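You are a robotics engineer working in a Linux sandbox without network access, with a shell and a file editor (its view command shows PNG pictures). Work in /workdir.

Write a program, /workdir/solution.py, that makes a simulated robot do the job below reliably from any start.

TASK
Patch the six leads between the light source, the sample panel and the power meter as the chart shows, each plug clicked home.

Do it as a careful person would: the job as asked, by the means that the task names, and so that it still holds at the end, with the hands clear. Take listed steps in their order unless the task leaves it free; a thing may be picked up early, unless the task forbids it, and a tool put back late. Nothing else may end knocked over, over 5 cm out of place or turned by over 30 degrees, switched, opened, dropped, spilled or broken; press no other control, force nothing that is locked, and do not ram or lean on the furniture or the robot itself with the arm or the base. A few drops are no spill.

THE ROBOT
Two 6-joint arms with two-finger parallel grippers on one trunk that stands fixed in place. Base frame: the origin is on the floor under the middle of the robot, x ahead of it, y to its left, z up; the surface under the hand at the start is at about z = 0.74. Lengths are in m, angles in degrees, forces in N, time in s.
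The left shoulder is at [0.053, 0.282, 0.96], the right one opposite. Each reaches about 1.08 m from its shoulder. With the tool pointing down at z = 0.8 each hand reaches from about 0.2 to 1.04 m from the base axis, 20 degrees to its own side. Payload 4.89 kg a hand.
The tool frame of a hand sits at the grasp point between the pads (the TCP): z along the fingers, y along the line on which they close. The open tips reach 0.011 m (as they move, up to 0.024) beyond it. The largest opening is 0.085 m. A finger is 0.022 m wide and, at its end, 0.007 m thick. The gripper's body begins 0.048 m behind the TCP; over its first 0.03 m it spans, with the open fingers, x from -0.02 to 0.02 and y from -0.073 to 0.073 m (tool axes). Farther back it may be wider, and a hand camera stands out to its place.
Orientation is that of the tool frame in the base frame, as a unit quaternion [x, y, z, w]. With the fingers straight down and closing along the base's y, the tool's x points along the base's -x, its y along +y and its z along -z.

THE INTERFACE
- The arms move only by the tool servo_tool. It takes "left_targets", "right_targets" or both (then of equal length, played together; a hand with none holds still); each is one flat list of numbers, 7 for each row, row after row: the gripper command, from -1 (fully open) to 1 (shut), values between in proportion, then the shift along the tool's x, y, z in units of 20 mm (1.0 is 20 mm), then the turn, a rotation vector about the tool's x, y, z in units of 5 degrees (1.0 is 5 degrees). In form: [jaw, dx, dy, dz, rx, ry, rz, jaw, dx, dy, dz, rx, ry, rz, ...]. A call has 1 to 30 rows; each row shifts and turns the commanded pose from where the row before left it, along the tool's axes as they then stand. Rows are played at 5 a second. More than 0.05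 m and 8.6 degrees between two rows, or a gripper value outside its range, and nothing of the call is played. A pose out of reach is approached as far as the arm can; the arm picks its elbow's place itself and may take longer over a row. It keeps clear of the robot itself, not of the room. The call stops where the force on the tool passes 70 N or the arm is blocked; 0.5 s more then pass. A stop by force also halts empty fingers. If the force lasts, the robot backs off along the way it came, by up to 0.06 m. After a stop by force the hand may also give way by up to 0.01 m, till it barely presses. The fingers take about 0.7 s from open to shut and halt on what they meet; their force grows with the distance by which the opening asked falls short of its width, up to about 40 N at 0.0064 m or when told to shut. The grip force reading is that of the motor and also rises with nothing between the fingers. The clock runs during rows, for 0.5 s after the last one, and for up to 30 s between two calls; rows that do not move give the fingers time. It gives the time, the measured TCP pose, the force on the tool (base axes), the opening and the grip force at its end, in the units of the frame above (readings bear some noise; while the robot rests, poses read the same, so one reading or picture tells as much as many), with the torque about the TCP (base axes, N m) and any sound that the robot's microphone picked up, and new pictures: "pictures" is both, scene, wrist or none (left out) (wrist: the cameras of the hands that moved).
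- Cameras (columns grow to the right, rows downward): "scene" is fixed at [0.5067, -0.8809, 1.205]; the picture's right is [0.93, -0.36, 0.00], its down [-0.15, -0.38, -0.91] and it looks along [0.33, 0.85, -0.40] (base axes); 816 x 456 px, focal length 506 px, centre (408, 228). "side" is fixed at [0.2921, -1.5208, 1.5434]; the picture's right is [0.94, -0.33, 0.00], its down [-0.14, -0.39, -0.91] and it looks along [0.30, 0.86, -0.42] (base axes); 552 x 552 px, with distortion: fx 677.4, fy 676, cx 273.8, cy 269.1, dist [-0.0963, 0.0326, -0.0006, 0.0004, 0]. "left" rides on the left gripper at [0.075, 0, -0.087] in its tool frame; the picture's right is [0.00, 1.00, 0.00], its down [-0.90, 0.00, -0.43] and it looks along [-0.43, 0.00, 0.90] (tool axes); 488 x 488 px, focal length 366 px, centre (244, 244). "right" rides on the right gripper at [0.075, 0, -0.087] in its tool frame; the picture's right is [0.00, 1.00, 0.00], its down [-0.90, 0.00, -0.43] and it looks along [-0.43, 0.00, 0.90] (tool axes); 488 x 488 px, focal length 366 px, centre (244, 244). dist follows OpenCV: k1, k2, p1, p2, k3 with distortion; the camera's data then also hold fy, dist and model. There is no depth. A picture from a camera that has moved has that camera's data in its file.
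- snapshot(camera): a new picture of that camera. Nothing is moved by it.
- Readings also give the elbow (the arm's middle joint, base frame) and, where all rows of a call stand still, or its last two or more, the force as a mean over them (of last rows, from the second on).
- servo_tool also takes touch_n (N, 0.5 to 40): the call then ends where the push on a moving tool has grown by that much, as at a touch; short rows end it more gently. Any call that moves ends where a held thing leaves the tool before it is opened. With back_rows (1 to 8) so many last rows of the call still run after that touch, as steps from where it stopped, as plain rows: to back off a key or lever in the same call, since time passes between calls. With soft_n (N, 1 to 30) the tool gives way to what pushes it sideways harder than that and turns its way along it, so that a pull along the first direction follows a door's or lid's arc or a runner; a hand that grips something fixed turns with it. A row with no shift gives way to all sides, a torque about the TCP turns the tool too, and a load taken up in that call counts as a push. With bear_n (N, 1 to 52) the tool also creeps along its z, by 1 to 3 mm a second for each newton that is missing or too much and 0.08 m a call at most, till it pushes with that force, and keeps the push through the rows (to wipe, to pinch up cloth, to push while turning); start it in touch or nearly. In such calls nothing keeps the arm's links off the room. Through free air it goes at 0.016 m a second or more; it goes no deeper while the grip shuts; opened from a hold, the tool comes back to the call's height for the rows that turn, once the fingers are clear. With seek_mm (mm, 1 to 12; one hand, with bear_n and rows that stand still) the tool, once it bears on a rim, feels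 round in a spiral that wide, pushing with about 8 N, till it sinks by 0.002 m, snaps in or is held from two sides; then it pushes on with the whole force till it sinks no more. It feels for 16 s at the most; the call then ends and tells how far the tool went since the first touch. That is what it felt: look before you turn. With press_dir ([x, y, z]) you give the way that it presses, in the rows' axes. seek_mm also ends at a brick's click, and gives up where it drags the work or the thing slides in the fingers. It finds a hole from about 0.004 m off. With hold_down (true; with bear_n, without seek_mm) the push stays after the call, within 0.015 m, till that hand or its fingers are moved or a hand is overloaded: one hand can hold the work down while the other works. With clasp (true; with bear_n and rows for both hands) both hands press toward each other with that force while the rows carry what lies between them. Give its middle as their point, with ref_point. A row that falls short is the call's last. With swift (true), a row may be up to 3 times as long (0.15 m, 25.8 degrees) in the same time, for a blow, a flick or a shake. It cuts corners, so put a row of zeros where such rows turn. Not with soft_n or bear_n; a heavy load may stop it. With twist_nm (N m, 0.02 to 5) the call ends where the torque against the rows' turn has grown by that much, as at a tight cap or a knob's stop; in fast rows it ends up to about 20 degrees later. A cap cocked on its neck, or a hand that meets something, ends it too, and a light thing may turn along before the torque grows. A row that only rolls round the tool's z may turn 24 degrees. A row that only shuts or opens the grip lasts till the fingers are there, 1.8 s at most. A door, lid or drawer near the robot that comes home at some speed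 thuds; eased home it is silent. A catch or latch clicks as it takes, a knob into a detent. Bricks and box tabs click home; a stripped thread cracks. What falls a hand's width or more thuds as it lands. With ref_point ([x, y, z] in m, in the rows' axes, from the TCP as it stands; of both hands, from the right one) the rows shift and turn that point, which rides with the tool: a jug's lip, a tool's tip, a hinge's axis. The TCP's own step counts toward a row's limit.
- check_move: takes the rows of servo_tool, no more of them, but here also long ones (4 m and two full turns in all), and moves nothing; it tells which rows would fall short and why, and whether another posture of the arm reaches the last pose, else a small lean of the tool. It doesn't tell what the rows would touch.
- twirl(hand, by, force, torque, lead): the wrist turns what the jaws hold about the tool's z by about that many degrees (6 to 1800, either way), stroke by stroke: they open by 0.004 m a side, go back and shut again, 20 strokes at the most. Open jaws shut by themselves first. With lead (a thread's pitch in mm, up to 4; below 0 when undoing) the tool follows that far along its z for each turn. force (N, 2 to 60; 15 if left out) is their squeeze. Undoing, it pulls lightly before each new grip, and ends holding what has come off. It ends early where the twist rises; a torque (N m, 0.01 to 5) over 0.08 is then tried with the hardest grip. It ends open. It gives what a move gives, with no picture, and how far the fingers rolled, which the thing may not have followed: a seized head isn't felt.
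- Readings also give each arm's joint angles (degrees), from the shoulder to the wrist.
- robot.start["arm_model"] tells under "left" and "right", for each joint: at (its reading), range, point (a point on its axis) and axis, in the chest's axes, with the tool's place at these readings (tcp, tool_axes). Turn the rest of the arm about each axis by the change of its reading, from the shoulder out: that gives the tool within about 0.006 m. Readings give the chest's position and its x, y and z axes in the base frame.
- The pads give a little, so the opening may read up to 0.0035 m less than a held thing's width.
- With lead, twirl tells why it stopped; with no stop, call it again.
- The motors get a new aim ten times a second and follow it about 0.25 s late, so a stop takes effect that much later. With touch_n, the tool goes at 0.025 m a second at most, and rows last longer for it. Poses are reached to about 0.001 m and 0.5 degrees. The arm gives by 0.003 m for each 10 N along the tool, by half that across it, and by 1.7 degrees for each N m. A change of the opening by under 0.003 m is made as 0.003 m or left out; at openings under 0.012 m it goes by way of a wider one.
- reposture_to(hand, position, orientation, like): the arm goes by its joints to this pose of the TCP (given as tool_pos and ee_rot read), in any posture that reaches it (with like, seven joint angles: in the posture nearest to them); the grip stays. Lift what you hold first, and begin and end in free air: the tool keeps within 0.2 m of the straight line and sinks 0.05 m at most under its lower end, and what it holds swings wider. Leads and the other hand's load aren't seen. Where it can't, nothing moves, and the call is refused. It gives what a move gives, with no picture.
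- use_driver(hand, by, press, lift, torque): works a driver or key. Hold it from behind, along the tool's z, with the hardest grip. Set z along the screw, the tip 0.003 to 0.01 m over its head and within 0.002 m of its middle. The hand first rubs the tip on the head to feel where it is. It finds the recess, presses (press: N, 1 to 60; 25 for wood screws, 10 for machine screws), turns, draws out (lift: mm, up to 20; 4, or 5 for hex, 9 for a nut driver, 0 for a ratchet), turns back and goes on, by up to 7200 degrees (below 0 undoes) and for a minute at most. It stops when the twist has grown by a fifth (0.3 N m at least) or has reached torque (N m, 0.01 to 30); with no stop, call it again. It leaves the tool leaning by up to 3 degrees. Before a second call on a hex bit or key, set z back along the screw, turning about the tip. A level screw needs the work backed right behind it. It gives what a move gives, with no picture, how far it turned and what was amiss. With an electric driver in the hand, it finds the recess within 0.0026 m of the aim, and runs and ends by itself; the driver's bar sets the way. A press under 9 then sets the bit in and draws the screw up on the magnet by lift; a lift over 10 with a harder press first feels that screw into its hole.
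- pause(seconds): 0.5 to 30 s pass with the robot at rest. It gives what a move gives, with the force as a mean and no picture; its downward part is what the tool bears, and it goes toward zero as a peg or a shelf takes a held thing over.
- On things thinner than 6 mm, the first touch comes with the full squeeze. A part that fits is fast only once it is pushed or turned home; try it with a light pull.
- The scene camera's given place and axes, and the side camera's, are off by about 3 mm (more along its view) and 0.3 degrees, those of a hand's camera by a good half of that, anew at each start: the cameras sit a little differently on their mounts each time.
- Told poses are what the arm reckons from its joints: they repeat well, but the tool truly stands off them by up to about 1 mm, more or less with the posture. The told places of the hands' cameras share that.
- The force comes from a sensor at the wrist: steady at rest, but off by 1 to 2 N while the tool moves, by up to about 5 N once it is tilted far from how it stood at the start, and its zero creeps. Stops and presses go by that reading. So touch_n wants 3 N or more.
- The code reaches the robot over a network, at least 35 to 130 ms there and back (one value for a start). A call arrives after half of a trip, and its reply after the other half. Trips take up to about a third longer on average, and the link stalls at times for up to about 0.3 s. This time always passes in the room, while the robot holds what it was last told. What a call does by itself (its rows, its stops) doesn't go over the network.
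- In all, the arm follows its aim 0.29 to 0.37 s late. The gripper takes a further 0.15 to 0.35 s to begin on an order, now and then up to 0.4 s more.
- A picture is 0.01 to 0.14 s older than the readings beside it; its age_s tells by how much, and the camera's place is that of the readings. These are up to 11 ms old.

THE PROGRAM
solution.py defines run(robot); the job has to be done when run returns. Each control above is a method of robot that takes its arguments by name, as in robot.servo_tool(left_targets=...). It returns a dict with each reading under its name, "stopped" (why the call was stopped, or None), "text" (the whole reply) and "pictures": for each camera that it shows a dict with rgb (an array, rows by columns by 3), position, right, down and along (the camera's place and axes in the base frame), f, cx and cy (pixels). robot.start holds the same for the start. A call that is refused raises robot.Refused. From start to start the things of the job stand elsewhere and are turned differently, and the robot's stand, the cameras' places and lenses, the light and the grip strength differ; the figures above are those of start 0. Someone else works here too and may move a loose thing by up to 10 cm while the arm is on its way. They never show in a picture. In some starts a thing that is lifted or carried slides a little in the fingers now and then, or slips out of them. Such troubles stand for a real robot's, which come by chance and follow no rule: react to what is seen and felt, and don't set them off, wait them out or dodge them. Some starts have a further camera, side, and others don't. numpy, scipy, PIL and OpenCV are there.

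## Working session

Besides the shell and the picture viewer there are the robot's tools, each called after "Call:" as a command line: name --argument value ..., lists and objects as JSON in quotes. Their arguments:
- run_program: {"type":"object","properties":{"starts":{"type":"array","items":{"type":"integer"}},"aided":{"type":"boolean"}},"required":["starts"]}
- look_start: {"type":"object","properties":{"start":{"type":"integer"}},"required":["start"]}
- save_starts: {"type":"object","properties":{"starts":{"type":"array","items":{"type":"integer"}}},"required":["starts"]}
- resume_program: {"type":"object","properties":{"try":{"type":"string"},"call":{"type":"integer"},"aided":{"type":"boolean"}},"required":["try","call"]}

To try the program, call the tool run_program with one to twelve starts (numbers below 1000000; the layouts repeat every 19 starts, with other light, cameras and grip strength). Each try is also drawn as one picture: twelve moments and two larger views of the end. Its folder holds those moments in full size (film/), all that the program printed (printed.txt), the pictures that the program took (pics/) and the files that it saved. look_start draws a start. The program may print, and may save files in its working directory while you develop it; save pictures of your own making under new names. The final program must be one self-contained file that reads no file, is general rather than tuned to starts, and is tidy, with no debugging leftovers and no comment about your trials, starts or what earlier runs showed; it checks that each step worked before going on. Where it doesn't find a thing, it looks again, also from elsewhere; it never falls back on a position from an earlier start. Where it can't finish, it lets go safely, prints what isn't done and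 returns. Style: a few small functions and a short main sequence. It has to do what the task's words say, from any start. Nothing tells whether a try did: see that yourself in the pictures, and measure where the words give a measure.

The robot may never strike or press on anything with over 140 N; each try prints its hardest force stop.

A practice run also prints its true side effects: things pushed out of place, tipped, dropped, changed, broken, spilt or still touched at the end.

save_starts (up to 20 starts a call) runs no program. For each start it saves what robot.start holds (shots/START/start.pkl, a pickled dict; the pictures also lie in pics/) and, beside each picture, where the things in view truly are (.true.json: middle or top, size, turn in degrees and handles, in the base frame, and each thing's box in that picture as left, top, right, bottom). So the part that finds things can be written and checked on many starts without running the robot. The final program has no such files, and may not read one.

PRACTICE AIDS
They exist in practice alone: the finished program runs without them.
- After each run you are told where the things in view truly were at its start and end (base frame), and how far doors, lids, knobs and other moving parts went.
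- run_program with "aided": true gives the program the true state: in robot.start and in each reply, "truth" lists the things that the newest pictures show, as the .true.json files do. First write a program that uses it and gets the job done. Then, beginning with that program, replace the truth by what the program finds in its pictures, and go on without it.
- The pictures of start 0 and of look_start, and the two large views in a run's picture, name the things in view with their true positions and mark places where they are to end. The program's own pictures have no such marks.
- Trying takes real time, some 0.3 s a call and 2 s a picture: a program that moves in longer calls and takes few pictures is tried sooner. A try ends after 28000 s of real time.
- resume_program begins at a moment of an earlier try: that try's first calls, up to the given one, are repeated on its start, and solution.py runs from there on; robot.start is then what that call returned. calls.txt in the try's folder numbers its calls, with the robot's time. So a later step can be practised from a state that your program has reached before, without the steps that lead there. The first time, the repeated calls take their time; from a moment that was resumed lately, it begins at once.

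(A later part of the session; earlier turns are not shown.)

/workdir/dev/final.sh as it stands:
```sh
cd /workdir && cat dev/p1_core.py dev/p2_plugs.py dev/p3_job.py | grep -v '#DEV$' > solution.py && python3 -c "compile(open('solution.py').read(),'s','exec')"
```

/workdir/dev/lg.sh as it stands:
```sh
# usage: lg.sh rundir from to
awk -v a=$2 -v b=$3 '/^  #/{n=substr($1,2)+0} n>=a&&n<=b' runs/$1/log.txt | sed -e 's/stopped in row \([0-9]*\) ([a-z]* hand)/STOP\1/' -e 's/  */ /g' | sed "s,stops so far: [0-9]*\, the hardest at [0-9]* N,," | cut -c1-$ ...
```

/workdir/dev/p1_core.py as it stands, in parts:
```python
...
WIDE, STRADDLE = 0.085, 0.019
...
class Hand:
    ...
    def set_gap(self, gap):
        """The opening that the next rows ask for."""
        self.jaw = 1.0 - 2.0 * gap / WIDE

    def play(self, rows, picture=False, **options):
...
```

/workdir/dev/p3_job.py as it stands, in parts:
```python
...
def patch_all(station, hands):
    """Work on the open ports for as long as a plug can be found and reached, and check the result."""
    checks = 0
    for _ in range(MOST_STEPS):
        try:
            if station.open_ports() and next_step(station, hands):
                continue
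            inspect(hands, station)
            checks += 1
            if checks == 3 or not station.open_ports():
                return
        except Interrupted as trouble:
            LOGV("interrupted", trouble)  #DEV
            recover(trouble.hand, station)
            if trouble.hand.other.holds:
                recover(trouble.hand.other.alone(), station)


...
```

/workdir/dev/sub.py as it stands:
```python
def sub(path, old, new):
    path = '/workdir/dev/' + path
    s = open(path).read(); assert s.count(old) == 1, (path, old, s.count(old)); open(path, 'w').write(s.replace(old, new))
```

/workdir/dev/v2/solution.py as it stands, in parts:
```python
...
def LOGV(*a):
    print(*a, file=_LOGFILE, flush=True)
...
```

Call:
run_program --starts '[100,101,102,103,104,105,106,107,108,109,110,111]'

```text
start 100: the program ran to its end; ended at 1020 s after 383 calls; force stops 0; side effects: none; picture: runs/024_start100/film.png
truly, at the start (base frame, m): yellow test lead middle [0.669, 0.296, 0.743]; yellow test plug middle [0.646, 0.096, 0.745], turned 177.0 degrees; yellow test plug middle [0.682, 0.159, 0.745], turned 176.0 degrees; orange test lead middle [0.705, -0.352, 0.743]; orange test plug middle [0.796, -0.178, 0.745], turned -31.0 degrees; orange test plug middle [0.791, -0.249, 0.745], turned -32.0 degrees; purple test lead middle [0.767, 0.179, 0.742]; purple test plug middle [0.742, -0.017, 0.745], turned -177.0 degrees; purple test plug middle [0.771, 0.049, 0.745], turned -177.0 degrees; green test lead middle [0.741, -0.226, 0.744]; green test plug middle [0.645, -0.057, 0.745], turned 26.0 degrees; green test plug middle [0.702, -0.102, 0.745], turned 26.0 degrees; red test lead middle [0.699, 0.214, 0.742]; red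 test plug middle [0.708, 0.015, 0.745], turned -173.0 degrees; red test plug middle [0.733, 0.084, 0.745], turned -173.0 degrees; blue test lead middle [0.619, -0.381, 0.742]
truly, at the end (base frame, m): yellow test lead middle [0.7, 0.082, 0.757]; yellow test plug middle [0.836, -0.029, 0.786], turned -90.0 degrees; yellow test plug middle [0.836, 0.255, 0.786], turned -90.0 degrees; orange test lead middle [0.769, 0.033, 0.777]; orange test plug middle [0.836, 0.06, 0.786], turned 91.0 degrees; orange test plug middle [0.835, 0.211, 0.786], turned -88.0 degrees; purple test lead middle [0.736, 0.087, 0.755]; purple test plug middle [0.836, -0.116, 0.786], turned -90.0 degrees; purple test plug middle [0.836, 0.167, 0.786], turned -90.0 degrees; green test lead middle [0.738, -0.187, 0.758]; green test plug middle [0.835, -0.312, 0.786], turned -90.0 degrees; green test plug middle [0.836, 0.016, 0.786], turned -90.0 degrees; red test lead middle [0.748, -0.152, 0.775]; red test plug middle [0.835, -0.356, 0.786], turned -91.0 degrees; red test plug middle [0.836, -0.072, 0.786], turned 90.0 degrees; blue test lead middle [0.719, -0.25, 0.753]
All six leads are patched.

start 101: the program ran to its end; ended at 805 s after 307 calls; force stops 0; side effects: none; picture: runs/024_start101/film.png
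truly, at the start (base frame, m): yellow test lead middle [0.687, 0.117, 0.742]; yellow test plug middle [0.664, -0.083, 0.745], turned 178.0 degrees; yellow test plug middle [0.699, -0.019, 0.745], turned 178.0 degrees; orange test lead middle [0.801, -0.39, 0.742]; orange test plug middle [0.782, -0.193, 0.745], turned 1.0 degrees; orange test plug middle [0.816, -0.258, 0.745], turned 1.0 degrees; purple test lead middle [0.827, 0.127, 0.742]; purple test plug middle [0.817, -0.07, 0.745], turned -179.0 degrees; purple test plug middle [0.848, -0.004, 0.745], turned -179.0 degrees; green test lead middle [0.737, -0.417, 0.742]; green test plug middle [0.7, -0.221, 0.745], turned -5.0 degrees; green test plug middle [0.726, -0.289, 0.745], turned -5.0 degrees; red test lead middle [0.799, 0.016, 0.744]; red test plug middle [0.826, -0.167, 0.745], turned 173.0 degrees; red test plug middle [0.866, -0.106, 0.745], turned 173.0 degrees; blue test lead middle [0.683, -0.544, 0.742]
truly, at the end (base frame, m): yellow test lead middle [0.739, -0.019, 0.756]; yellow test plug middle [0.885, -0.178, 0.786], turned -90.0 degrees; yellow test plug middle [0.886, 0.105, 0.786], turned -90.0 degrees; orange test lead middle [0.772, -0.102, 0.757]; orange test plug middle [0.885, 0.061, 0.786], turned -89.0 degrees; orange test plug middle [0.885, -0.091, 0.786], turned -89.0 degrees; purple test lead middle [0.748, -0.096, 0.754]; purple test plug middle [0.885, -0.265, 0.786], turned -92.0 degrees; purple test plug middle [0.886, 0.018, 0.786], turned -90.0 degrees; green test lead middle [0.757, -0.311, 0.756]; green test plug middle [0.885, -0.135, 0.786], turned -88.0 degrees; green test plug middle [0.885, -0.462, 0.786], turned -90.0 degrees; red test lead middle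 [0.828, -0.315, 0.757]; red test plug middle [0.885, -0.222, 0.786], turned -90.0 degrees; red test plug middle [0.885, -0.506, 0.786], turned -90.0 degrees; blue test lead middle [0.743, -0.426, 0.753]
All six leads are patched.

start 102: the program ran to its end; ended at 711 s after 271 calls; force stops 0; side effects: none; picture: runs/024_start102/film.png
truly, at the start (base frame, m): yellow test lead middle [0.641, 0.339, 0.742]; yellow test plug middle [0.627, 0.138, 0.745], turned 180.0 degrees; yellow test plug middle [0.659, 0.203, 0.745], turned 180.0 degrees; orange test lead middle [0.809, -0.27, 0.742]; orange test plug middle [0.784, -0.074, 0.745], turned 3.0 degrees; orange test plug middle [0.82, -0.137, 0.745], turned 3.0 degrees; purple test lead middle [0.802, 0.227, 0.742]; purple test plug middle [0.76, 0.04, 0.745], turned 164.0 degrees; purple test plug middle [0.809, 0.094, 0.745], turned 164.0 degrees; green test lead middle [0.726, -0.233, 0.742]; green test plug middle [0.682, -0.038, 0.745], turned 9.0 degrees; green test plug middle [0.724, -0.098, 0.745], turned 9.0 degrees; red test lead middle [0.738, 0.305, 0.742]; red test plug middle [0.709, 0.108, 0.745], turned 176.0 degrees; red test plug middle [0.746, 0.171, 0.745], turned 176.0 degrees; blue test lead middle [0.598, -0.347, 0.738]
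truly, at the end (base frame, m): yellow test lead middle [0.69, 0.179, 0.754]; yellow test plug middle [0.836, 0.022, 0.786], turned -90.0 degrees; yellow test plug middle [0.836, 0.305, 0.786], turned -90.0 degrees; orange test lead middle [0.782, 0.112, 0.754]; orange test plug middle [0.836, 0.11, 0.786], turned -90.0 degrees; orange test plug middle [0.836, 0.262, 0.786], turned -90.0 degrees; purple test lead middle [0.775, 0.138, 0.756]; purple test plug middle [0.836, -0.066, 0.786], turned -90.0 degrees; purple test plug middle [0.836, 0.217, 0.786], turned -90.0 degrees; green test lead middle [0.704, -0.11, 0.756]; green test plug middle [0.836, 0.066, 0.786], turned -90.0 degrees; green test plug middle [0.835, -0.262, 0.786], turned -90.0 degrees; red test lead middle [0.7, -0.153, 0.756]; red test plug middle [0.835, -0.307, 0.786], turned -90.0 degrees; red test plug middle [0.836, -0.023, 0.786], turned -90.0 degrees; blue test lead middle [0.69, -0.222, 0.753]
All six leads are patched.

start 103: the program ran to its end; ended at 955 s after 347 calls; force stops 0; side effects: none; picture: runs/024_start103/film.png
truly, at the start (base frame, m): yellow test lead middle [0.565, 0.04, 0.662]; yellow test plug middle [0.627, -0.098, 0.745], turned -159.0 degrees; yellow test plug middle [0.627, -0.022, 0.746], turned -137.0 degrees; orange test lead middle [0.794, -0.344, 0.742]; orange test plug middle [0.763, -0.158, 0.745], turned 20.0 degrees; orange test plug middle [0.815, -0.208, 0.745], turned 20.0 degrees; purple test lead middle [0.717, 0.11, 0.742]; purple test plug middle [0.795, -0.072, 0.745], turned -153.0 degrees; purple test plug middle [0.794, 0.001, 0.745], turned -153.0 degrees; green test lead middle [0.697, -0.392, 0.742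]; green test plug middle [0.71, -0.197, 0.745], turned -25.0 degrees; green test plug middle [0.711, -0.269, 0.745], turned -25.0 degrees; red test lead middle [0.65, 0.191, 0.742]; red test plug middle [0.735, 0.01, 0.745], turned -151.0 degrees; red test plug middle [0.731, 0.083, 0.745], turned -151.0 degrees; blue test lead middle [0.648, -0.43, 0.742]
truly, at the end (base frame, m): yellow test lead middle [0.734, -0.002, 0.776]; yellow test plug middle [0.835, -0.078, 0.786], turned -90.0 degrees; yellow test plug middle [0.836, 0.205, 0.786], turned -89.0 degrees; orange test lead middle [0.748, 0.009, 0.756]; orange test plug middle [0.836, 0.01, 0.786], turned -90.0 degrees; orange test plug middle [0.836, 0.161, 0.786], turned -90.0 degrees; purple test lead middle [0.742, -0.01, 0.771]; purple test plug middle [0.835, -0.166, 0.786], turned -90.0 degrees; purple test plug middle [0.836, 0.118, 0.786], turned -90.0 degrees; green test lead middle [0.701, -0.218, 0.755]; green test plug middle [0.836, -0.034, 0.786], turned -90.0 degrees; green test plug middle [0.835, -0.362, 0.786], turned -90.0 degrees; red test lead middle [0.734, -0.22, 0.773]; red test plug middle [0.835, -0.406, 0.786], turned -90.0 degrees; red test plug middle [0.836, -0.122, 0.786], turned 90.0 degrees; blue test lead middle [0.697, -0.288, 0.758]
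All six leads are patched.

start 104: the program ran to its end; ended at 663 s after 245 calls; force stops 0; side effects: none; picture: runs/024_start104/film.png
truly, at the start (base frame, m): yellow test lead middle [0.591, -0.071, 0.689]; yellow test plug middle [0.621, -0.19, 0.745], turned 172.0 degrees; yellow test plug middle [0.661, -0.13, 0.745], turned 172.0 degrees; orange test lead middle [0.703, -0.527, 0.743]; orange test plug middle [0.777, -0.345, 0.745], turned -27.0 degrees; orange test plug middle [0.776, -0.415, 0.745], turned -27.0 degrees; purple test lead middle [0.684, 0.11, 0.743]; purple test plug middle [0.792, -0.054, 0.745], turned -144.0 degrees; purple test plug middle [0.78, 0.016, 0.745], turned -147.0 degrees; green test lead middle [0.771, -0.379, 0.742]; green test plug middle [0.773, -0.183, 0.745], turned -3.0 degrees; green test plug middle [0.802, -0.25, 0.745], turned -3.0 degrees; red test lead middle [0.716, 0.144, 0.742]; red test plug middle [0.67, -0.051, 0.745], turned 171.0 degrees; red test plug middle [0.711, 0.011, 0.745], turned 175.0 degrees; blue test lead middle [0.657, -0.56, 0.743]
truly, at the end (base frame, m): yellow test lead middle [0.696, -0.05, 0.766]; yellow test plug middle [0.836, -0.178, 0.786], turned -90.0 degrees; yellow test plug middle [0.836, 0.106, 0.786], turned -90.0 degrees; orange test lead middle [0.77, -0.128, 0.773]; orange test plug middle [0.835, 0.061, 0.786], turned -88.0 degrees; orange test plug middle [0.836, -0.09, 0.786], turned -90.0 degrees; purple test lead middle [0.714, -0.075, 0.755]; purple test plug middle [0.836, -0.266, 0.786], turned -90.0 degrees; purple test plug middle [0.836, 0.018, 0.786], turned -90.0 degrees; green test lead middle [0.743, -0.356,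 0.759]; green test plug middle [0.836, -0.134, 0.786], turned -90.0 degrees; green test plug middle [0.836, -0.462, 0.786], turned -91.0 degrees; red test lead middle [0.692, -0.345, 0.755]; red test plug middle [0.836, -0.506, 0.786], turned -90.0 degrees; red test plug middle [0.836, -0.222, 0.786], turned -90.0 degrees; blue test lead middle [0.784, -0.326, 0.758]
All six leads are patched.

start 105: the program ran to its end; ended at 696 s after 262 calls; force stops 0; side effects: none; picture: runs/024_start105/film.png
truly, at the start (base frame, m): yellow test lead middle [0.626, 0.14, 0.742]; yellow test plug middle [0.613, -0.061, 0.745], turned -180.0 degrees; yellow test plug middle [0.645, 0.004, 0.745], turned -180.0 degrees; orange test lead middle [0.708, -0.379, 0.742]; orange test plug middle [0.763, -0.195, 0.745], turned -18.0 degrees; orange test plug middle [0.774, -0.259, 0.745], turned -21.0 degrees; purple test lead middle [0.765, 0.103, 0.742]; purple test plug middle [0.808, -0.09, 0.745], turned -164.0 degrees; purple test plug middle [0.82, -0.019, 0.745], turned -164.0 degrees; green test lead middle [0.626, -0.289, 0.742]; green test plug middle [0.655, -0.092, 0.745], turned -12.0 degrees; green test plug middle [0.672, -0.162, 0.745], turned -12.0 degrees; red test lead middle [0.696, 0.189, 0.742]; red test plug middle [0.726, -0.008, 0.745], turned -167.0 degrees; red test plug middle [0.743, 0.062, 0.745], turned -167.0 degrees; blue test lead middle [0.663, -0.462, 0.742]
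truly, at the end (base frame, m): yellow test lead middle [0.74, -0.017, 0.766]; yellow test plug middle [0.835, -0.079, 0.786], turned -88.0 degrees; yellow test plug middle [0.835, 0.205, 0.786], turned -88.0 degrees; orange test lead middle [0.695, 0.036, 0.755]; orange test plug middle [0.836, 0.161, 0.786], turned -89.0 degrees; orange test plug middle [0.836, 0.01, 0.786], turned -90.0 degrees; purple test lead middle [0.738, -0.03, 0.76]; purple test plug middle [0.835, -0.166, 0.786], turned -90.0 degrees; purple test plug middle [0.836, 0.117, 0.786], turned -89.0 degrees; green test lead middle [0.723, -0.217, 0.761]; green test plug middle [0.836, -0.034, 0.786], turned -90.0 degrees; green test plug middle [0.835, -0.362, 0.786], turned -90.0 degrees; red test lead middle [0.773, -0.178, 0.779]; red test plug middle [0.835, -0.406, 0.786], turned -90.0 degrees; red test plug middle [0.835, -0.122, 0.786], turned -90.0 degrees; blue test lead middle [0.699, -0.334, 0.753]
All six leads are patched.

start 106: the program ran to its end; ended at 899 s after 358 calls; force stops 0; side effects: none; picture: runs/024_start106/film.png
truly, at the start (base frame, m): yellow test lead middle [0.665, 0.138, 0.742]; yellow test plug middle [0.669, -0.064, 0.745], turned -175.0 degrees; yellow test plug middle [0.695, 0.004, 0.745], turned -175.0 degrees; orange test lead middle [0.785, -0.372, 0.742]; orange test plug middle [0.845, -0.185, 0.745], turned -24.0 degrees; orange test plug middle [0.85, -0.255, 0.745], turned -23.0 degrees; purple test lead middle [0.847, 0.092, 0.743]; purple test plug middle [0.818, -0.096, 0.745], turned 167.0 degrees; purple test plug middle [0.864, -0.04, 0.745], turned 167.0 degrees; green test lead middle [0.773, -0.415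, 0.743]; green test plug middle [0.761, -0.214, 0.745], turned -2.0 degrees; green test plug middle [0.79, -0.284, 0.745], turned -7.0 degrees; red test lead middle [0.79, 0.006, 0.742]; red test plug middle [0.683, -0.162, 0.745], turned 151.0 degrees; red test plug middle [0.742, -0.12, 0.745], turned 151.0 degrees; blue test lead middle [0.712, -0.477, 0.742]
truly, at the end (base frame, m): yellow test lead middle [0.829, -0.124, 0.764]; yellow test plug middle [0.885, -0.179, 0.786], turned -88.0 degrees; yellow test plug middle [0.886, 0.105, 0.786], turned -90.0 degrees; orange test lead middle [0.803, -0.111, 0.765]; orange test plug middle [0.886, 0.061, 0.786], turned -89.0 degrees; orange test plug middle [0.885, -0.09, 0.786], turned -90.0 degrees; purple test lead middle [0.805, -0.156, 0.763]; purple test plug middle [0.885, -0.266, 0.786], turned -91.0 degrees; purple test plug middle [0.886, 0.018, 0.786], turned -90.0 degrees; green test lead middle [0.802, -0.264, 0.773]; green test plug middle [0.885, -0.134, 0.786], turned -90.0 degrees; green test plug middle [0.885, -0.462, 0.786], turned -90.0 degrees; red test lead middle [0.74, -0.359, 0.754]; red test plug middle [0.885, -0.506, 0.786], turned -91.0 degrees; red test plug middle [0.885, -0.222, 0.786], turned -90.0 degrees; blue test lead middle [0.743, -0.427, 0.754]
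All six leads are patched.

start 107: the program ran to its end; ended at 755 s after 288 calls; force stops 0; side effects: none; picture: runs/024_start107/film.png
truly, at the start (base frame, m): yellow test lead middle [0.625, 0.041, 0.692]; yellow test plug middle [0.688, -0.123, 0.745], turned -162.0 degrees; yellow test plug middle [0.694, -0.051, 0.745], turned -147.0 degrees; orange test lead middle [0.864, -0.422, 0.742]; orange test plug middle [0.846, -0.226, 0.745], turned 1.0 degrees; orange test plug middle [0.879, -0.29, 0.745], turned 1.0 degrees; purple test lead middle [0.833, 0.047, 0.742]; purple test plug middle [0.75, -0.132, 0.745], turned 159.0 degrees; purple test plug middle [0.803, -0.082, 0.745], turned 159.0 degrees; green test lead middle [0.7, -0.434, 0.742]; green test plug middle [0.757, -0.244, 0.745], turned -22.0 degrees; green test plug middle [0.764, -0.315, 0.745], turned -22.0 degrees; red test lead middle [0.697, 0.195, 0.742]; red test plug middle [0.777, 0.012, 0.745], turned -153.0 degrees; red test plug middle [0.775, 0.084, 0.745], turned -152.0 degrees; blue test lead middle [0.644, -0.45, 0.738]
truly, at the end (base frame, m): yellow test lead middle [0.741, 0.015, 0.753]; yellow test plug middle [0.885, -0.128, 0.786], turned -90.0 degrees; yellow test plug middle [0.886, 0.156, 0.786], turned -90.0 degrees; orange test lead middle [0.794, -0.055, 0.76]; orange test plug middle [0.886, 0.112, 0.786], turned -90.0 degrees; orange test plug middle [0.886, -0.04, 0.786], turned -90.0 degrees; purple test lead middle [0.748, -0.056, 0.754]; purple test plug middle [0.886, -0.216, 0.786], turned -90.0 degrees; purple test plug middle [0.886, 0.068, 0.786], turned -90.0 degrees; green test lead middle [0.798, -0.293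, 0.756]; green test plug middle [0.886, -0.412, 0.786], turned -90.0 degrees; green test plug middle [0.886, -0.084, 0.786], turned -90.0 degrees; red test lead middle [0.743, -0.292, 0.756]; red test plug middle [0.886, -0.456, 0.786], turned -90.0 degrees; red test plug middle [0.885, -0.172, 0.786], turned -90.0 degrees; blue test lead middle [0.751, -0.378, 0.756]
All six leads are patched.

start 108: the program ran to its end; ended at 778 s after 291 calls; force stops 0; side effects: none; picture: runs/024_start108/film.png
truly, at the start (base frame, m): yellow test lead middle [0.662, 0.134, 0.742]; yellow test plug middle [0.679, -0.067, 0.745], turned -171.0 degrees; yellow test plug middle [0.701, 0.002, 0.745], turned -171.0 degrees; orange test lead middle [0.777, -0.368, 0.742]; orange test plug middle [0.854, -0.188, 0.745], turned -27.0 degrees; orange test plug middle [0.854, -0.258, 0.745], turned -27.0 degrees; purple test lead middle [0.804, 0.166, 0.743]; purple test plug middle [0.86, -0.024, 0.745], turned -159.0 degrees; purple test plug middle [0.866, 0.051, 0.745], turned -163.0 degrees; green test lead middle [0.763, -0.353, 0.743]; green test plug middle [0.72, -0.155, 0.745], turned 9.0 degrees; green test plug middle [0.758, -0.226, 0.745], turned -6.0 degrees; red test lead middle [0.788, 0.226, 0.742]; red test plug middle [0.759, 0.026, 0.745], turned -179.0 degrees; red test plug middle [0.795, 0.096, 0.745], turned 178.0 degrees; blue test lead middle [0.682, -0.403, 0.742]
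truly, at the end (base frame, m): yellow test lead middle [0.738, 0.027, 0.755]; yellow test plug middle [0.886, -0.128, 0.786], turned -90.0 degrees; yellow test plug middle [0.885, 0.156, 0.786], turned -90.0 degrees; orange test lead middle [0.812, -0.068, 0.764]; orange test plug middle [0.885, 0.111, 0.786], turned -89.0 degrees; orange test plug middle [0.886, -0.04, 0.786], turned -90.0 degrees; purple test lead middle [0.765, -0.027, 0.755]; purple test plug middle [0.886, -0.216, 0.786], turned -90.0 degrees; purple test plug middle [0.885, 0.068, 0.786], turned -90.0 degrees; green test lead middle [0.816, -0.215, 0.764]; green test plug middle [0.886, -0.412, 0.786], turned -90.0 degrees; green test plug middle [0.886, -0.084, 0.786], turned -90.0 degrees; red test lead middle [0.747, -0.278, 0.754]; red test plug middle [0.886, -0.456, 0.786], turned -90.0 degrees; red test plug middle [0.885, -0.172, 0.786], turned -89.0 degrees; blue test lead middle [0.745, -0.377, 0.752]
All six leads are patched.

start 109: the program ran to its end; ended at 739 s after 279 calls; force stops 1, the hardest at 70 N; side effects: none; picture: runs/024_start109/film.png
truly, at the start (base frame, m): yellow test lead middle [0.786, 0.049, 0.743]; yellow test plug middle [0.702, -0.121, 0.745], turned 145.0 degrees; yellow test plug middle [0.765, -0.085, 0.745], turned 145.0 degrees; orange test lead middle [0.815, -0.407, 0.742]; orange test plug middle [0.774, -0.214, 0.745], turned 8.0 degrees; orange test plug middle [0.814, -0.274, 0.745], turned 8.0 degrees; purple test lead middle [0.783, 0.259, 0.742]; purple test plug middle [0.772, 0.062, 0.745], turned -179.0 degrees; purple test plug middle [0.803, 0.127, 0.745], turned -179.0 degrees; green test lead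 middle [0.671, -0.431, 0.742]; green test plug middle [0.709, -0.241, 0.745], turned -4.0 degrees; green test plug middle [0.723, -0.302, 0.745], turned -16.0 degrees; red test lead middle [0.676, 0.17, 0.742]; red test plug middle [0.67, -0.03, 0.745], turned -177.0 degrees; red test plug middle [0.699, 0.037, 0.745], turned -177.0 degrees; blue test lead middle [0.637, -0.382, 0.742]
truly, at the end (base frame, m): yellow test lead middle [0.706, 0.053, 0.755]; yellow test plug middle [0.836, -0.078, 0.786], turned -90.0 degrees; yellow test plug middle [0.836, 0.206, 0.786], turned -90.0 degrees; orange test lead middle [0.698, 0.025, 0.754]; orange test plug middle [0.836, 0.161, 0.786], turned -90.0 degrees; orange test plug middle [0.836, 0.01, 0.786], turned -90.0 degrees; purple test lead middle [0.704, 0.009, 0.754]; purple test plug middle [0.835, -0.166, 0.786], turned -90.0 degrees; purple test plug middle [0.836, 0.118, 0.786], turned -90.0 degrees; green test lead middle [0.72, -0.207, 0.759]; green test plug middle [0.836, -0.034, 0.786], turned -90.0 degrees; green test plug middle [0.835, -0.362, 0.786], turned -90.0 degrees; red test lead middle [0.729, -0.194, 0.757]; red test plug middle [0.835, -0.406, 0.786], turned -91.0 degrees; red test plug middle [0.836, -0.122, 0.786], turned -90.0 degrees; blue test lead middle [0.735, -0.235, 0.758]
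All six leads are patched.

start 110: the program ran to its end; ended at 704 s after 261 calls; force stops 0; side effects: none; picture: runs/024_start110/film.png
truly, at the start (base frame, m): yellow test lead middle [0.62, 0.287, 0.742]; yellow test plug middle [0.654, 0.089, 0.745], turned -166.0 degrees; yellow test plug middle [0.669, 0.16, 0.745], turned -166.0 degrees; orange test lead middle [0.794, -0.244, 0.742]; orange test plug middle [0.765, -0.055, 0.745], turned 17.0 degrees; orange test plug middle [0.815, -0.109, 0.745], turned 17.0 degrees; purple test lead middle [0.789, 0.308, 0.742]; purple test plug middle [0.797, 0.111, 0.745], turned -174.0 degrees; purple test plug middle [0.821, 0.179, 0.745], turned -174.0 degrees; green test lead middle [0.608, -0.229, 0.739]; green test plug middle [0.686, -0.046, 0.745], turned -27.0 degrees; green test plug middle [0.685, -0.118, 0.745], turned -27.0 degrees; red test lead middle [0.704, 0.231, 0.742]; red test plug middle [0.699, 0.032, 0.745], turned -177.0 degrees; red test plug middle [0.727, 0.098, 0.745], turned -177.0 degrees; blue test lead middle [0.604, -0.394, 0.741]
truly, at the end (base frame, m): yellow test lead middle [0.686, 0.121, 0.756]; yellow test plug middle [0.836, -0.028, 0.786], turned -90.0 degrees; yellow test plug middle [0.835, 0.256, 0.786], turned -90.0 degrees; orange test lead middle [0.726, 0.064, 0.758]; orange test plug middle [0.835, 0.212, 0.786], turned -89.0 degrees; orange test plug middle [0.836, 0.06, 0.786], turned -90.0 degrees; purple test lead middle [0.703, 0.058, 0.752]; purple test plug middle [0.836, -0.116, 0.786], turned -90.0 degrees; purple test plug middle [0.836, 0.168, 0.786], turned -90.0 degrees; green test lead middle [0.699, -0.161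, 0.755]; green test plug middle [0.836, 0.016, 0.786], turned -90.0 degrees; green test plug middle [0.836, -0.312, 0.786], turned -90.0 degrees; red test lead middle [0.733, -0.138, 0.764]; red test plug middle [0.836, -0.356, 0.786], turned -90.0 degrees; red test plug middle [0.835, -0.072, 0.786], turned -90.0 degrees; blue test lead middle [0.694, -0.277, 0.754]
All six leads are patched.

start 111: the program ran to its end; ended at 742 s after 284 calls; force stops 0; side effects: none; picture: runs/024_start111/film.png
truly, at the start (base frame, m): yellow test lead middle [0.624, 0.165, 0.686]; yellow test plug middle [0.686, 0.007, 0.745], turned -162.0 degrees; yellow test plug middle [0.69, 0.079, 0.746], turned -145.0 degrees; orange test lead middle [0.84, -0.332, 0.742]; orange test plug middle [0.783, -0.151, 0.745], turned 27.0 degrees; orange test plug middle [0.841, -0.194, 0.745], turned 27.0 degrees; purple test lead middle [0.786, 0.183, 0.743]; purple test plug middle [0.828, -0.011, 0.745], turned -167.0 degrees; purple test plug middle [0.841, 0.065, 0.745], turned -170.0 degrees; green test lead middle [0.703, -0.432, 0.742]; green test plug middle [0.77, -0.244, 0.745], turned -24.0 degrees; green test plug middle [0.773, -0.317, 0.745], turned -24.0 degrees; red test lead middle [0.786, 0.151, 0.743]; red test plug middle [0.743, -0.045, 0.745], turned 173.0 degrees; red test plug middle [0.786, 0.017, 0.745], turned 168.0 degrees; blue test lead middle [0.614, -0.354, 0.662]
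truly, at the end (base frame, m): yellow test lead middle [0.748, -0.013, 0.753]; yellow test plug middle [0.885, -0.128, 0.786], turned -90.0 degrees; yellow test plug middle [0.886, 0.155, 0.786], turned -90.0 degrees; orange test lead middle [0.788, -0.05, 0.758]; orange test plug middle [0.886, -0.04, 0.786], turned -90.0 degrees; orange test plug middle [0.886, 0.111, 0.786], turned -90.0 degrees; purple test lead middle [0.771, -0.124, 0.759]; purple test plug middle [0.885, -0.216, 0.786], turned -90.0 degrees; purple test plug middle [0.885, 0.067, 0.786], turned -88.0 degrees; green test lead middle [0.749, -0.267, 0.756]; green test plug middle [0.885, -0.084, 0.786], turned -90.0 degrees; green test plug middle [0.885, -0.412, 0.786], turned -90.0 degrees; red test lead middle [0.783, -0.239, 0.765]; red test plug middle [0.885, -0.456, 0.786], turned -90.0 degrees; red test plug middle [0.886, -0.172, 0.786], turned -90.0 degrees; blue test lead middle [0.728, -0.344, 0.753]
All six leads are patched.
```

```bash
cd /workdir; head -c 600 runs/024_start109/calls.txt; echo; for r in runs/024_*; do echo "$(basename $r) snap:$(grep -c snap $r/calls.txt) thud:$(grep -c thud $r/calls.txt) left:$(grep -c 'left the tool' $r/calls.txt) limit:$(grep -c 'limit' $r/calls.txt)"; done; grep -n -B3 -A3 "limit" runs/024_start109/calls.txt | cut -c1-260 | head -30
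python3 - <<'E'
import cv2,glob,numpy as np
T=[]
for r in sorted(glob.glob('/workdir/runs/024_*')):
    fs=sorted(glob.glob(r+'/pics/*.png'),key=lambda f:int(f.split('/')[-1].split('_')[0]))[-4:]
    row=[cv2.resize(cv2.imread(f)[::-1,::-1][130:330,60:428],None,fx=0.5,fy=0.5,interpolation=cv2.INTER_AREA) for f in fs]
    row=np.hstack(row); cv2.putText(row,r[-3:],(2,12),0,.5,(0,0,255),2); T.append(row)
cv2.imwrite('/workdir/dev/a.png',np.hstack([np.vstack(T[:6]),np.vstack(T[6:])]))
E
```

```text
1 2.7 s servo_tool
2 5.2 s servo_tool
3 7.2 s servo_tool
4 9.1 s servo_tool
5 12.3 s servo_tool
6 14.7 s servo_tool
7 16.6 s servo_tool
8 18.6 s servo_tool
9 20.6 s servo_tool
10 23.4 s servo_tool
11 28.9 s servo_tool
12 30.2 s servo_tool
13 34.2 s servo_tool
14 35.1 s servo_tool
15 36.5 s servo_tool
16 39.2 s servo_tool
17 40.5 s servo_tool
18 43.2 s servo_tool
19 47.8 s servo_tool
20 51.5 s servo_tool
21 56.9 s servo_tool
22 58.5 s servo_tool
23 60.2 s servo_tool
24 61.2 s servo_tool
25 62.7 s servo_tool
26 66.7 s servo_tool
27 78.8 s servo_tool
28 80.8 s servo_tool
29 81.9 s servo_tool
30 8
024_start100 snap:0 thud:0 left:0 limit:0
024_start101 snap:0 thud:0 left:0 limit:0
024_start102 snap:0 thud:0 left:0 limit:0
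024_start103 snap:0 thud:0 left:0 limit:0
024_start104 snap:0 thud:0 left:0 limit:0
024_start105 snap:0 thud:0 left:0 limit:0
024_start106 snap:0 thud:0 left:0 limit:0
024_start107 snap:0 thud:0 left:0 limit:0
024_start108 snap:0 thud:0 left:0 limit:0
024_start109 snap:0 thud:0 left:0 limit:0
024_start110 snap:0 thud:0 left:0 limit:0
024_start111 snap:0 thud:0 left:0 limit:0
```

View /workdir/dev/a.png

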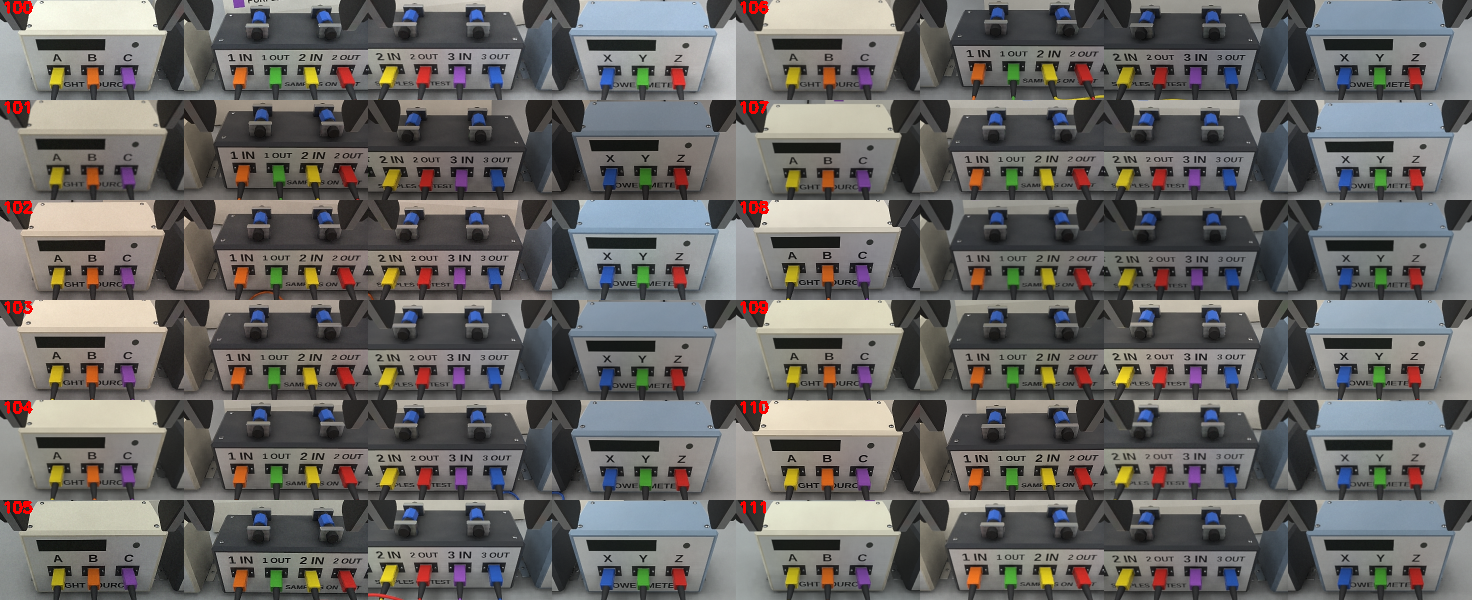

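View /workdir/runs/024_start100/film.png

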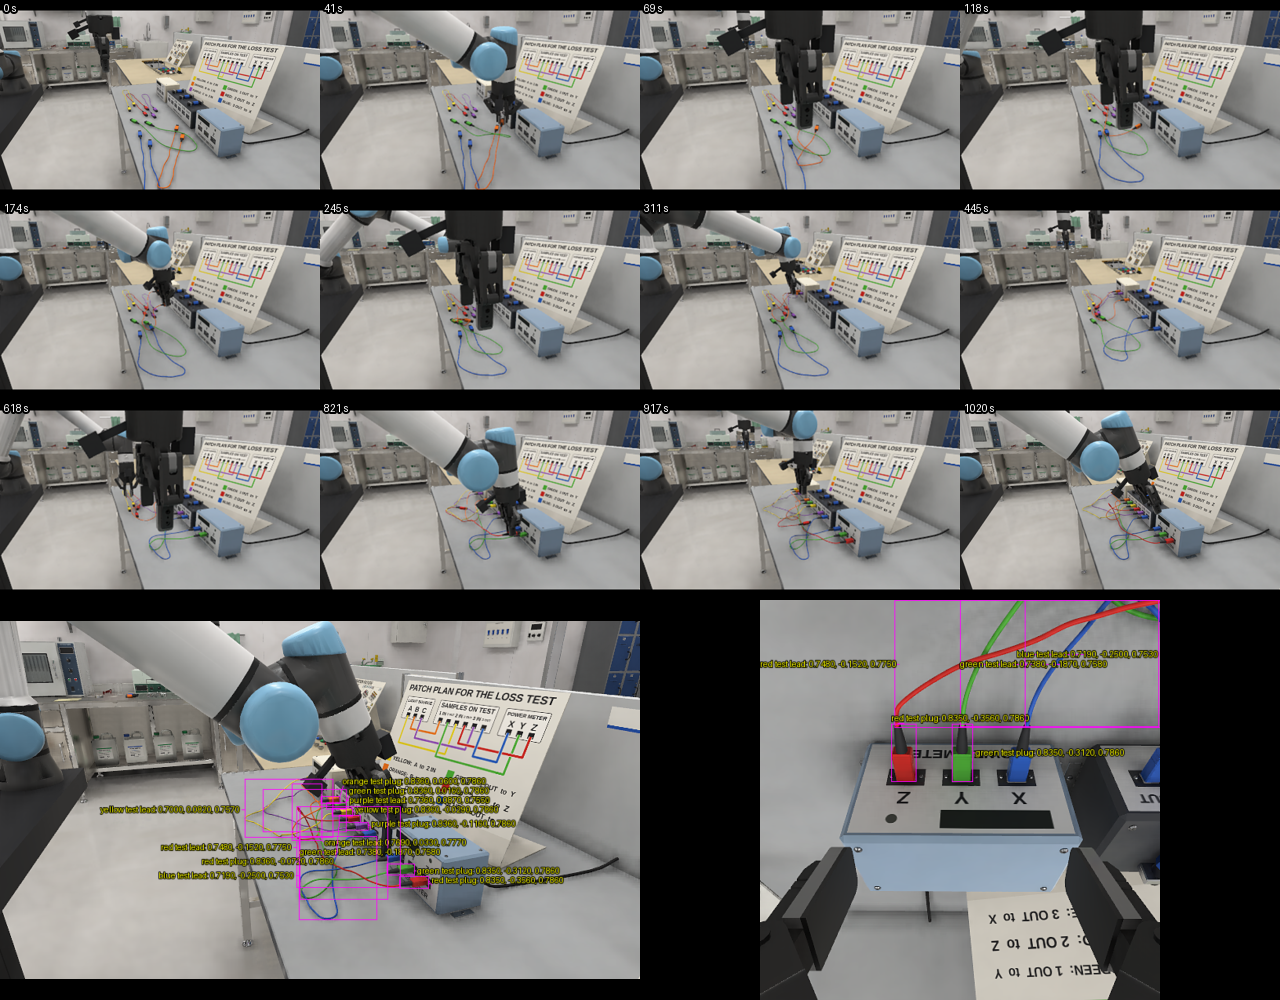

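```bash
cd /workdir; tail -4 runs/024_start100/calls.txt; sh dev/lg.sh 023_start77 250 260 260; cat runs/024_start100/printed.txt; grep -v "servo_tool$" runs/024_start109/calls.txt | head
```

```text
379 1011.3 s servo_tool
380 1014.4 s servo_tool
381 1017.8 s servo_tool
382 1020.1 s servo_tool
 #250 t=643.5 l n=9 p=[0.7851 0.2117 0.905 ] a=[ 0. 25. 0.1] f=[ 1.1 0.3 -0.5] g=85.2 PIC 
inspect A 1.0 1.0
inspect B 1.0 1.0
inspect C 1.0 1.0
 #251 t=645.7 l n=7 p=[0.7842 0.0157 0.9057] a=[ 0. 25. 0.1] f=[1.4 0.4 0.3] g=85.2 PIC 
inspect 1 IN 1.0 1.0
inspect 1 OUT 1.0 1.0
inspect 2 IN 1.0 1.0
 #252 t=648.6 l n=11 p=[0.5803 0.4198 1.0294] a=[-0.1 0.3 -0.1] f=[1.1 0. 0.3] g=85.2 
 #253 t=651.9 r n=13 p=[ 0.7843 -0.1163 0.9031] a=[ 0.3 24.7 -0.3] f=[-1.2 1.7 0.2] g=85.2 PIC 
inspect 2 OUT 1.0 1.0
inspect 3 IN 1.0 1.0
inspect 3 OUT 1.0 1.0
 #254 t=654.1 r n=7 p=[ 0.7838 -0.3124 0.9062] a=[-0. 25. -0.1] f=[-0.8 2. -0.1] g=85.2 PIC 
inspect X 1.0 1.0
inspect Y 1.0 1.0
inspect Z 1.0 1.0
All six leads are patched.
```

```bash
cd /workdir/dev; python3 - <<'E'
from sub import sub
sub('p1_core.py','''        self.jaw = 1.0 - 2.0 * gap / WIDE
''','''        self.jaw = 1.0 - 2.0 * min(gap, WIDE) / WIDE
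''')
sub('p3_job.py','''            LOGV("interrupted", trouble)  #DEV
''','''            LOGV("interrupted", trouble)  #DEV
            print(f"Freeing the {trouble.hand.name} hand: {trouble}")
''')
E
cd ..; sh dev/final.sh; diff solution.py dev/v8/solution.py; mkdir -p dev/v9; cp dev/p1_core.py dev/p2_plugs.py dev/p3_job.py solution.py dev/v9/
```

```text
106c106
<         self.jaw = 1.0 - 2.0 * min(gap, WIDE) / WIDE
---
>         self.jaw = 1.0 - 2.0 * gap / WIDE
1100d1099
<             print(f"Freeing the {trouble.hand.name} hand: {trouble}")
```

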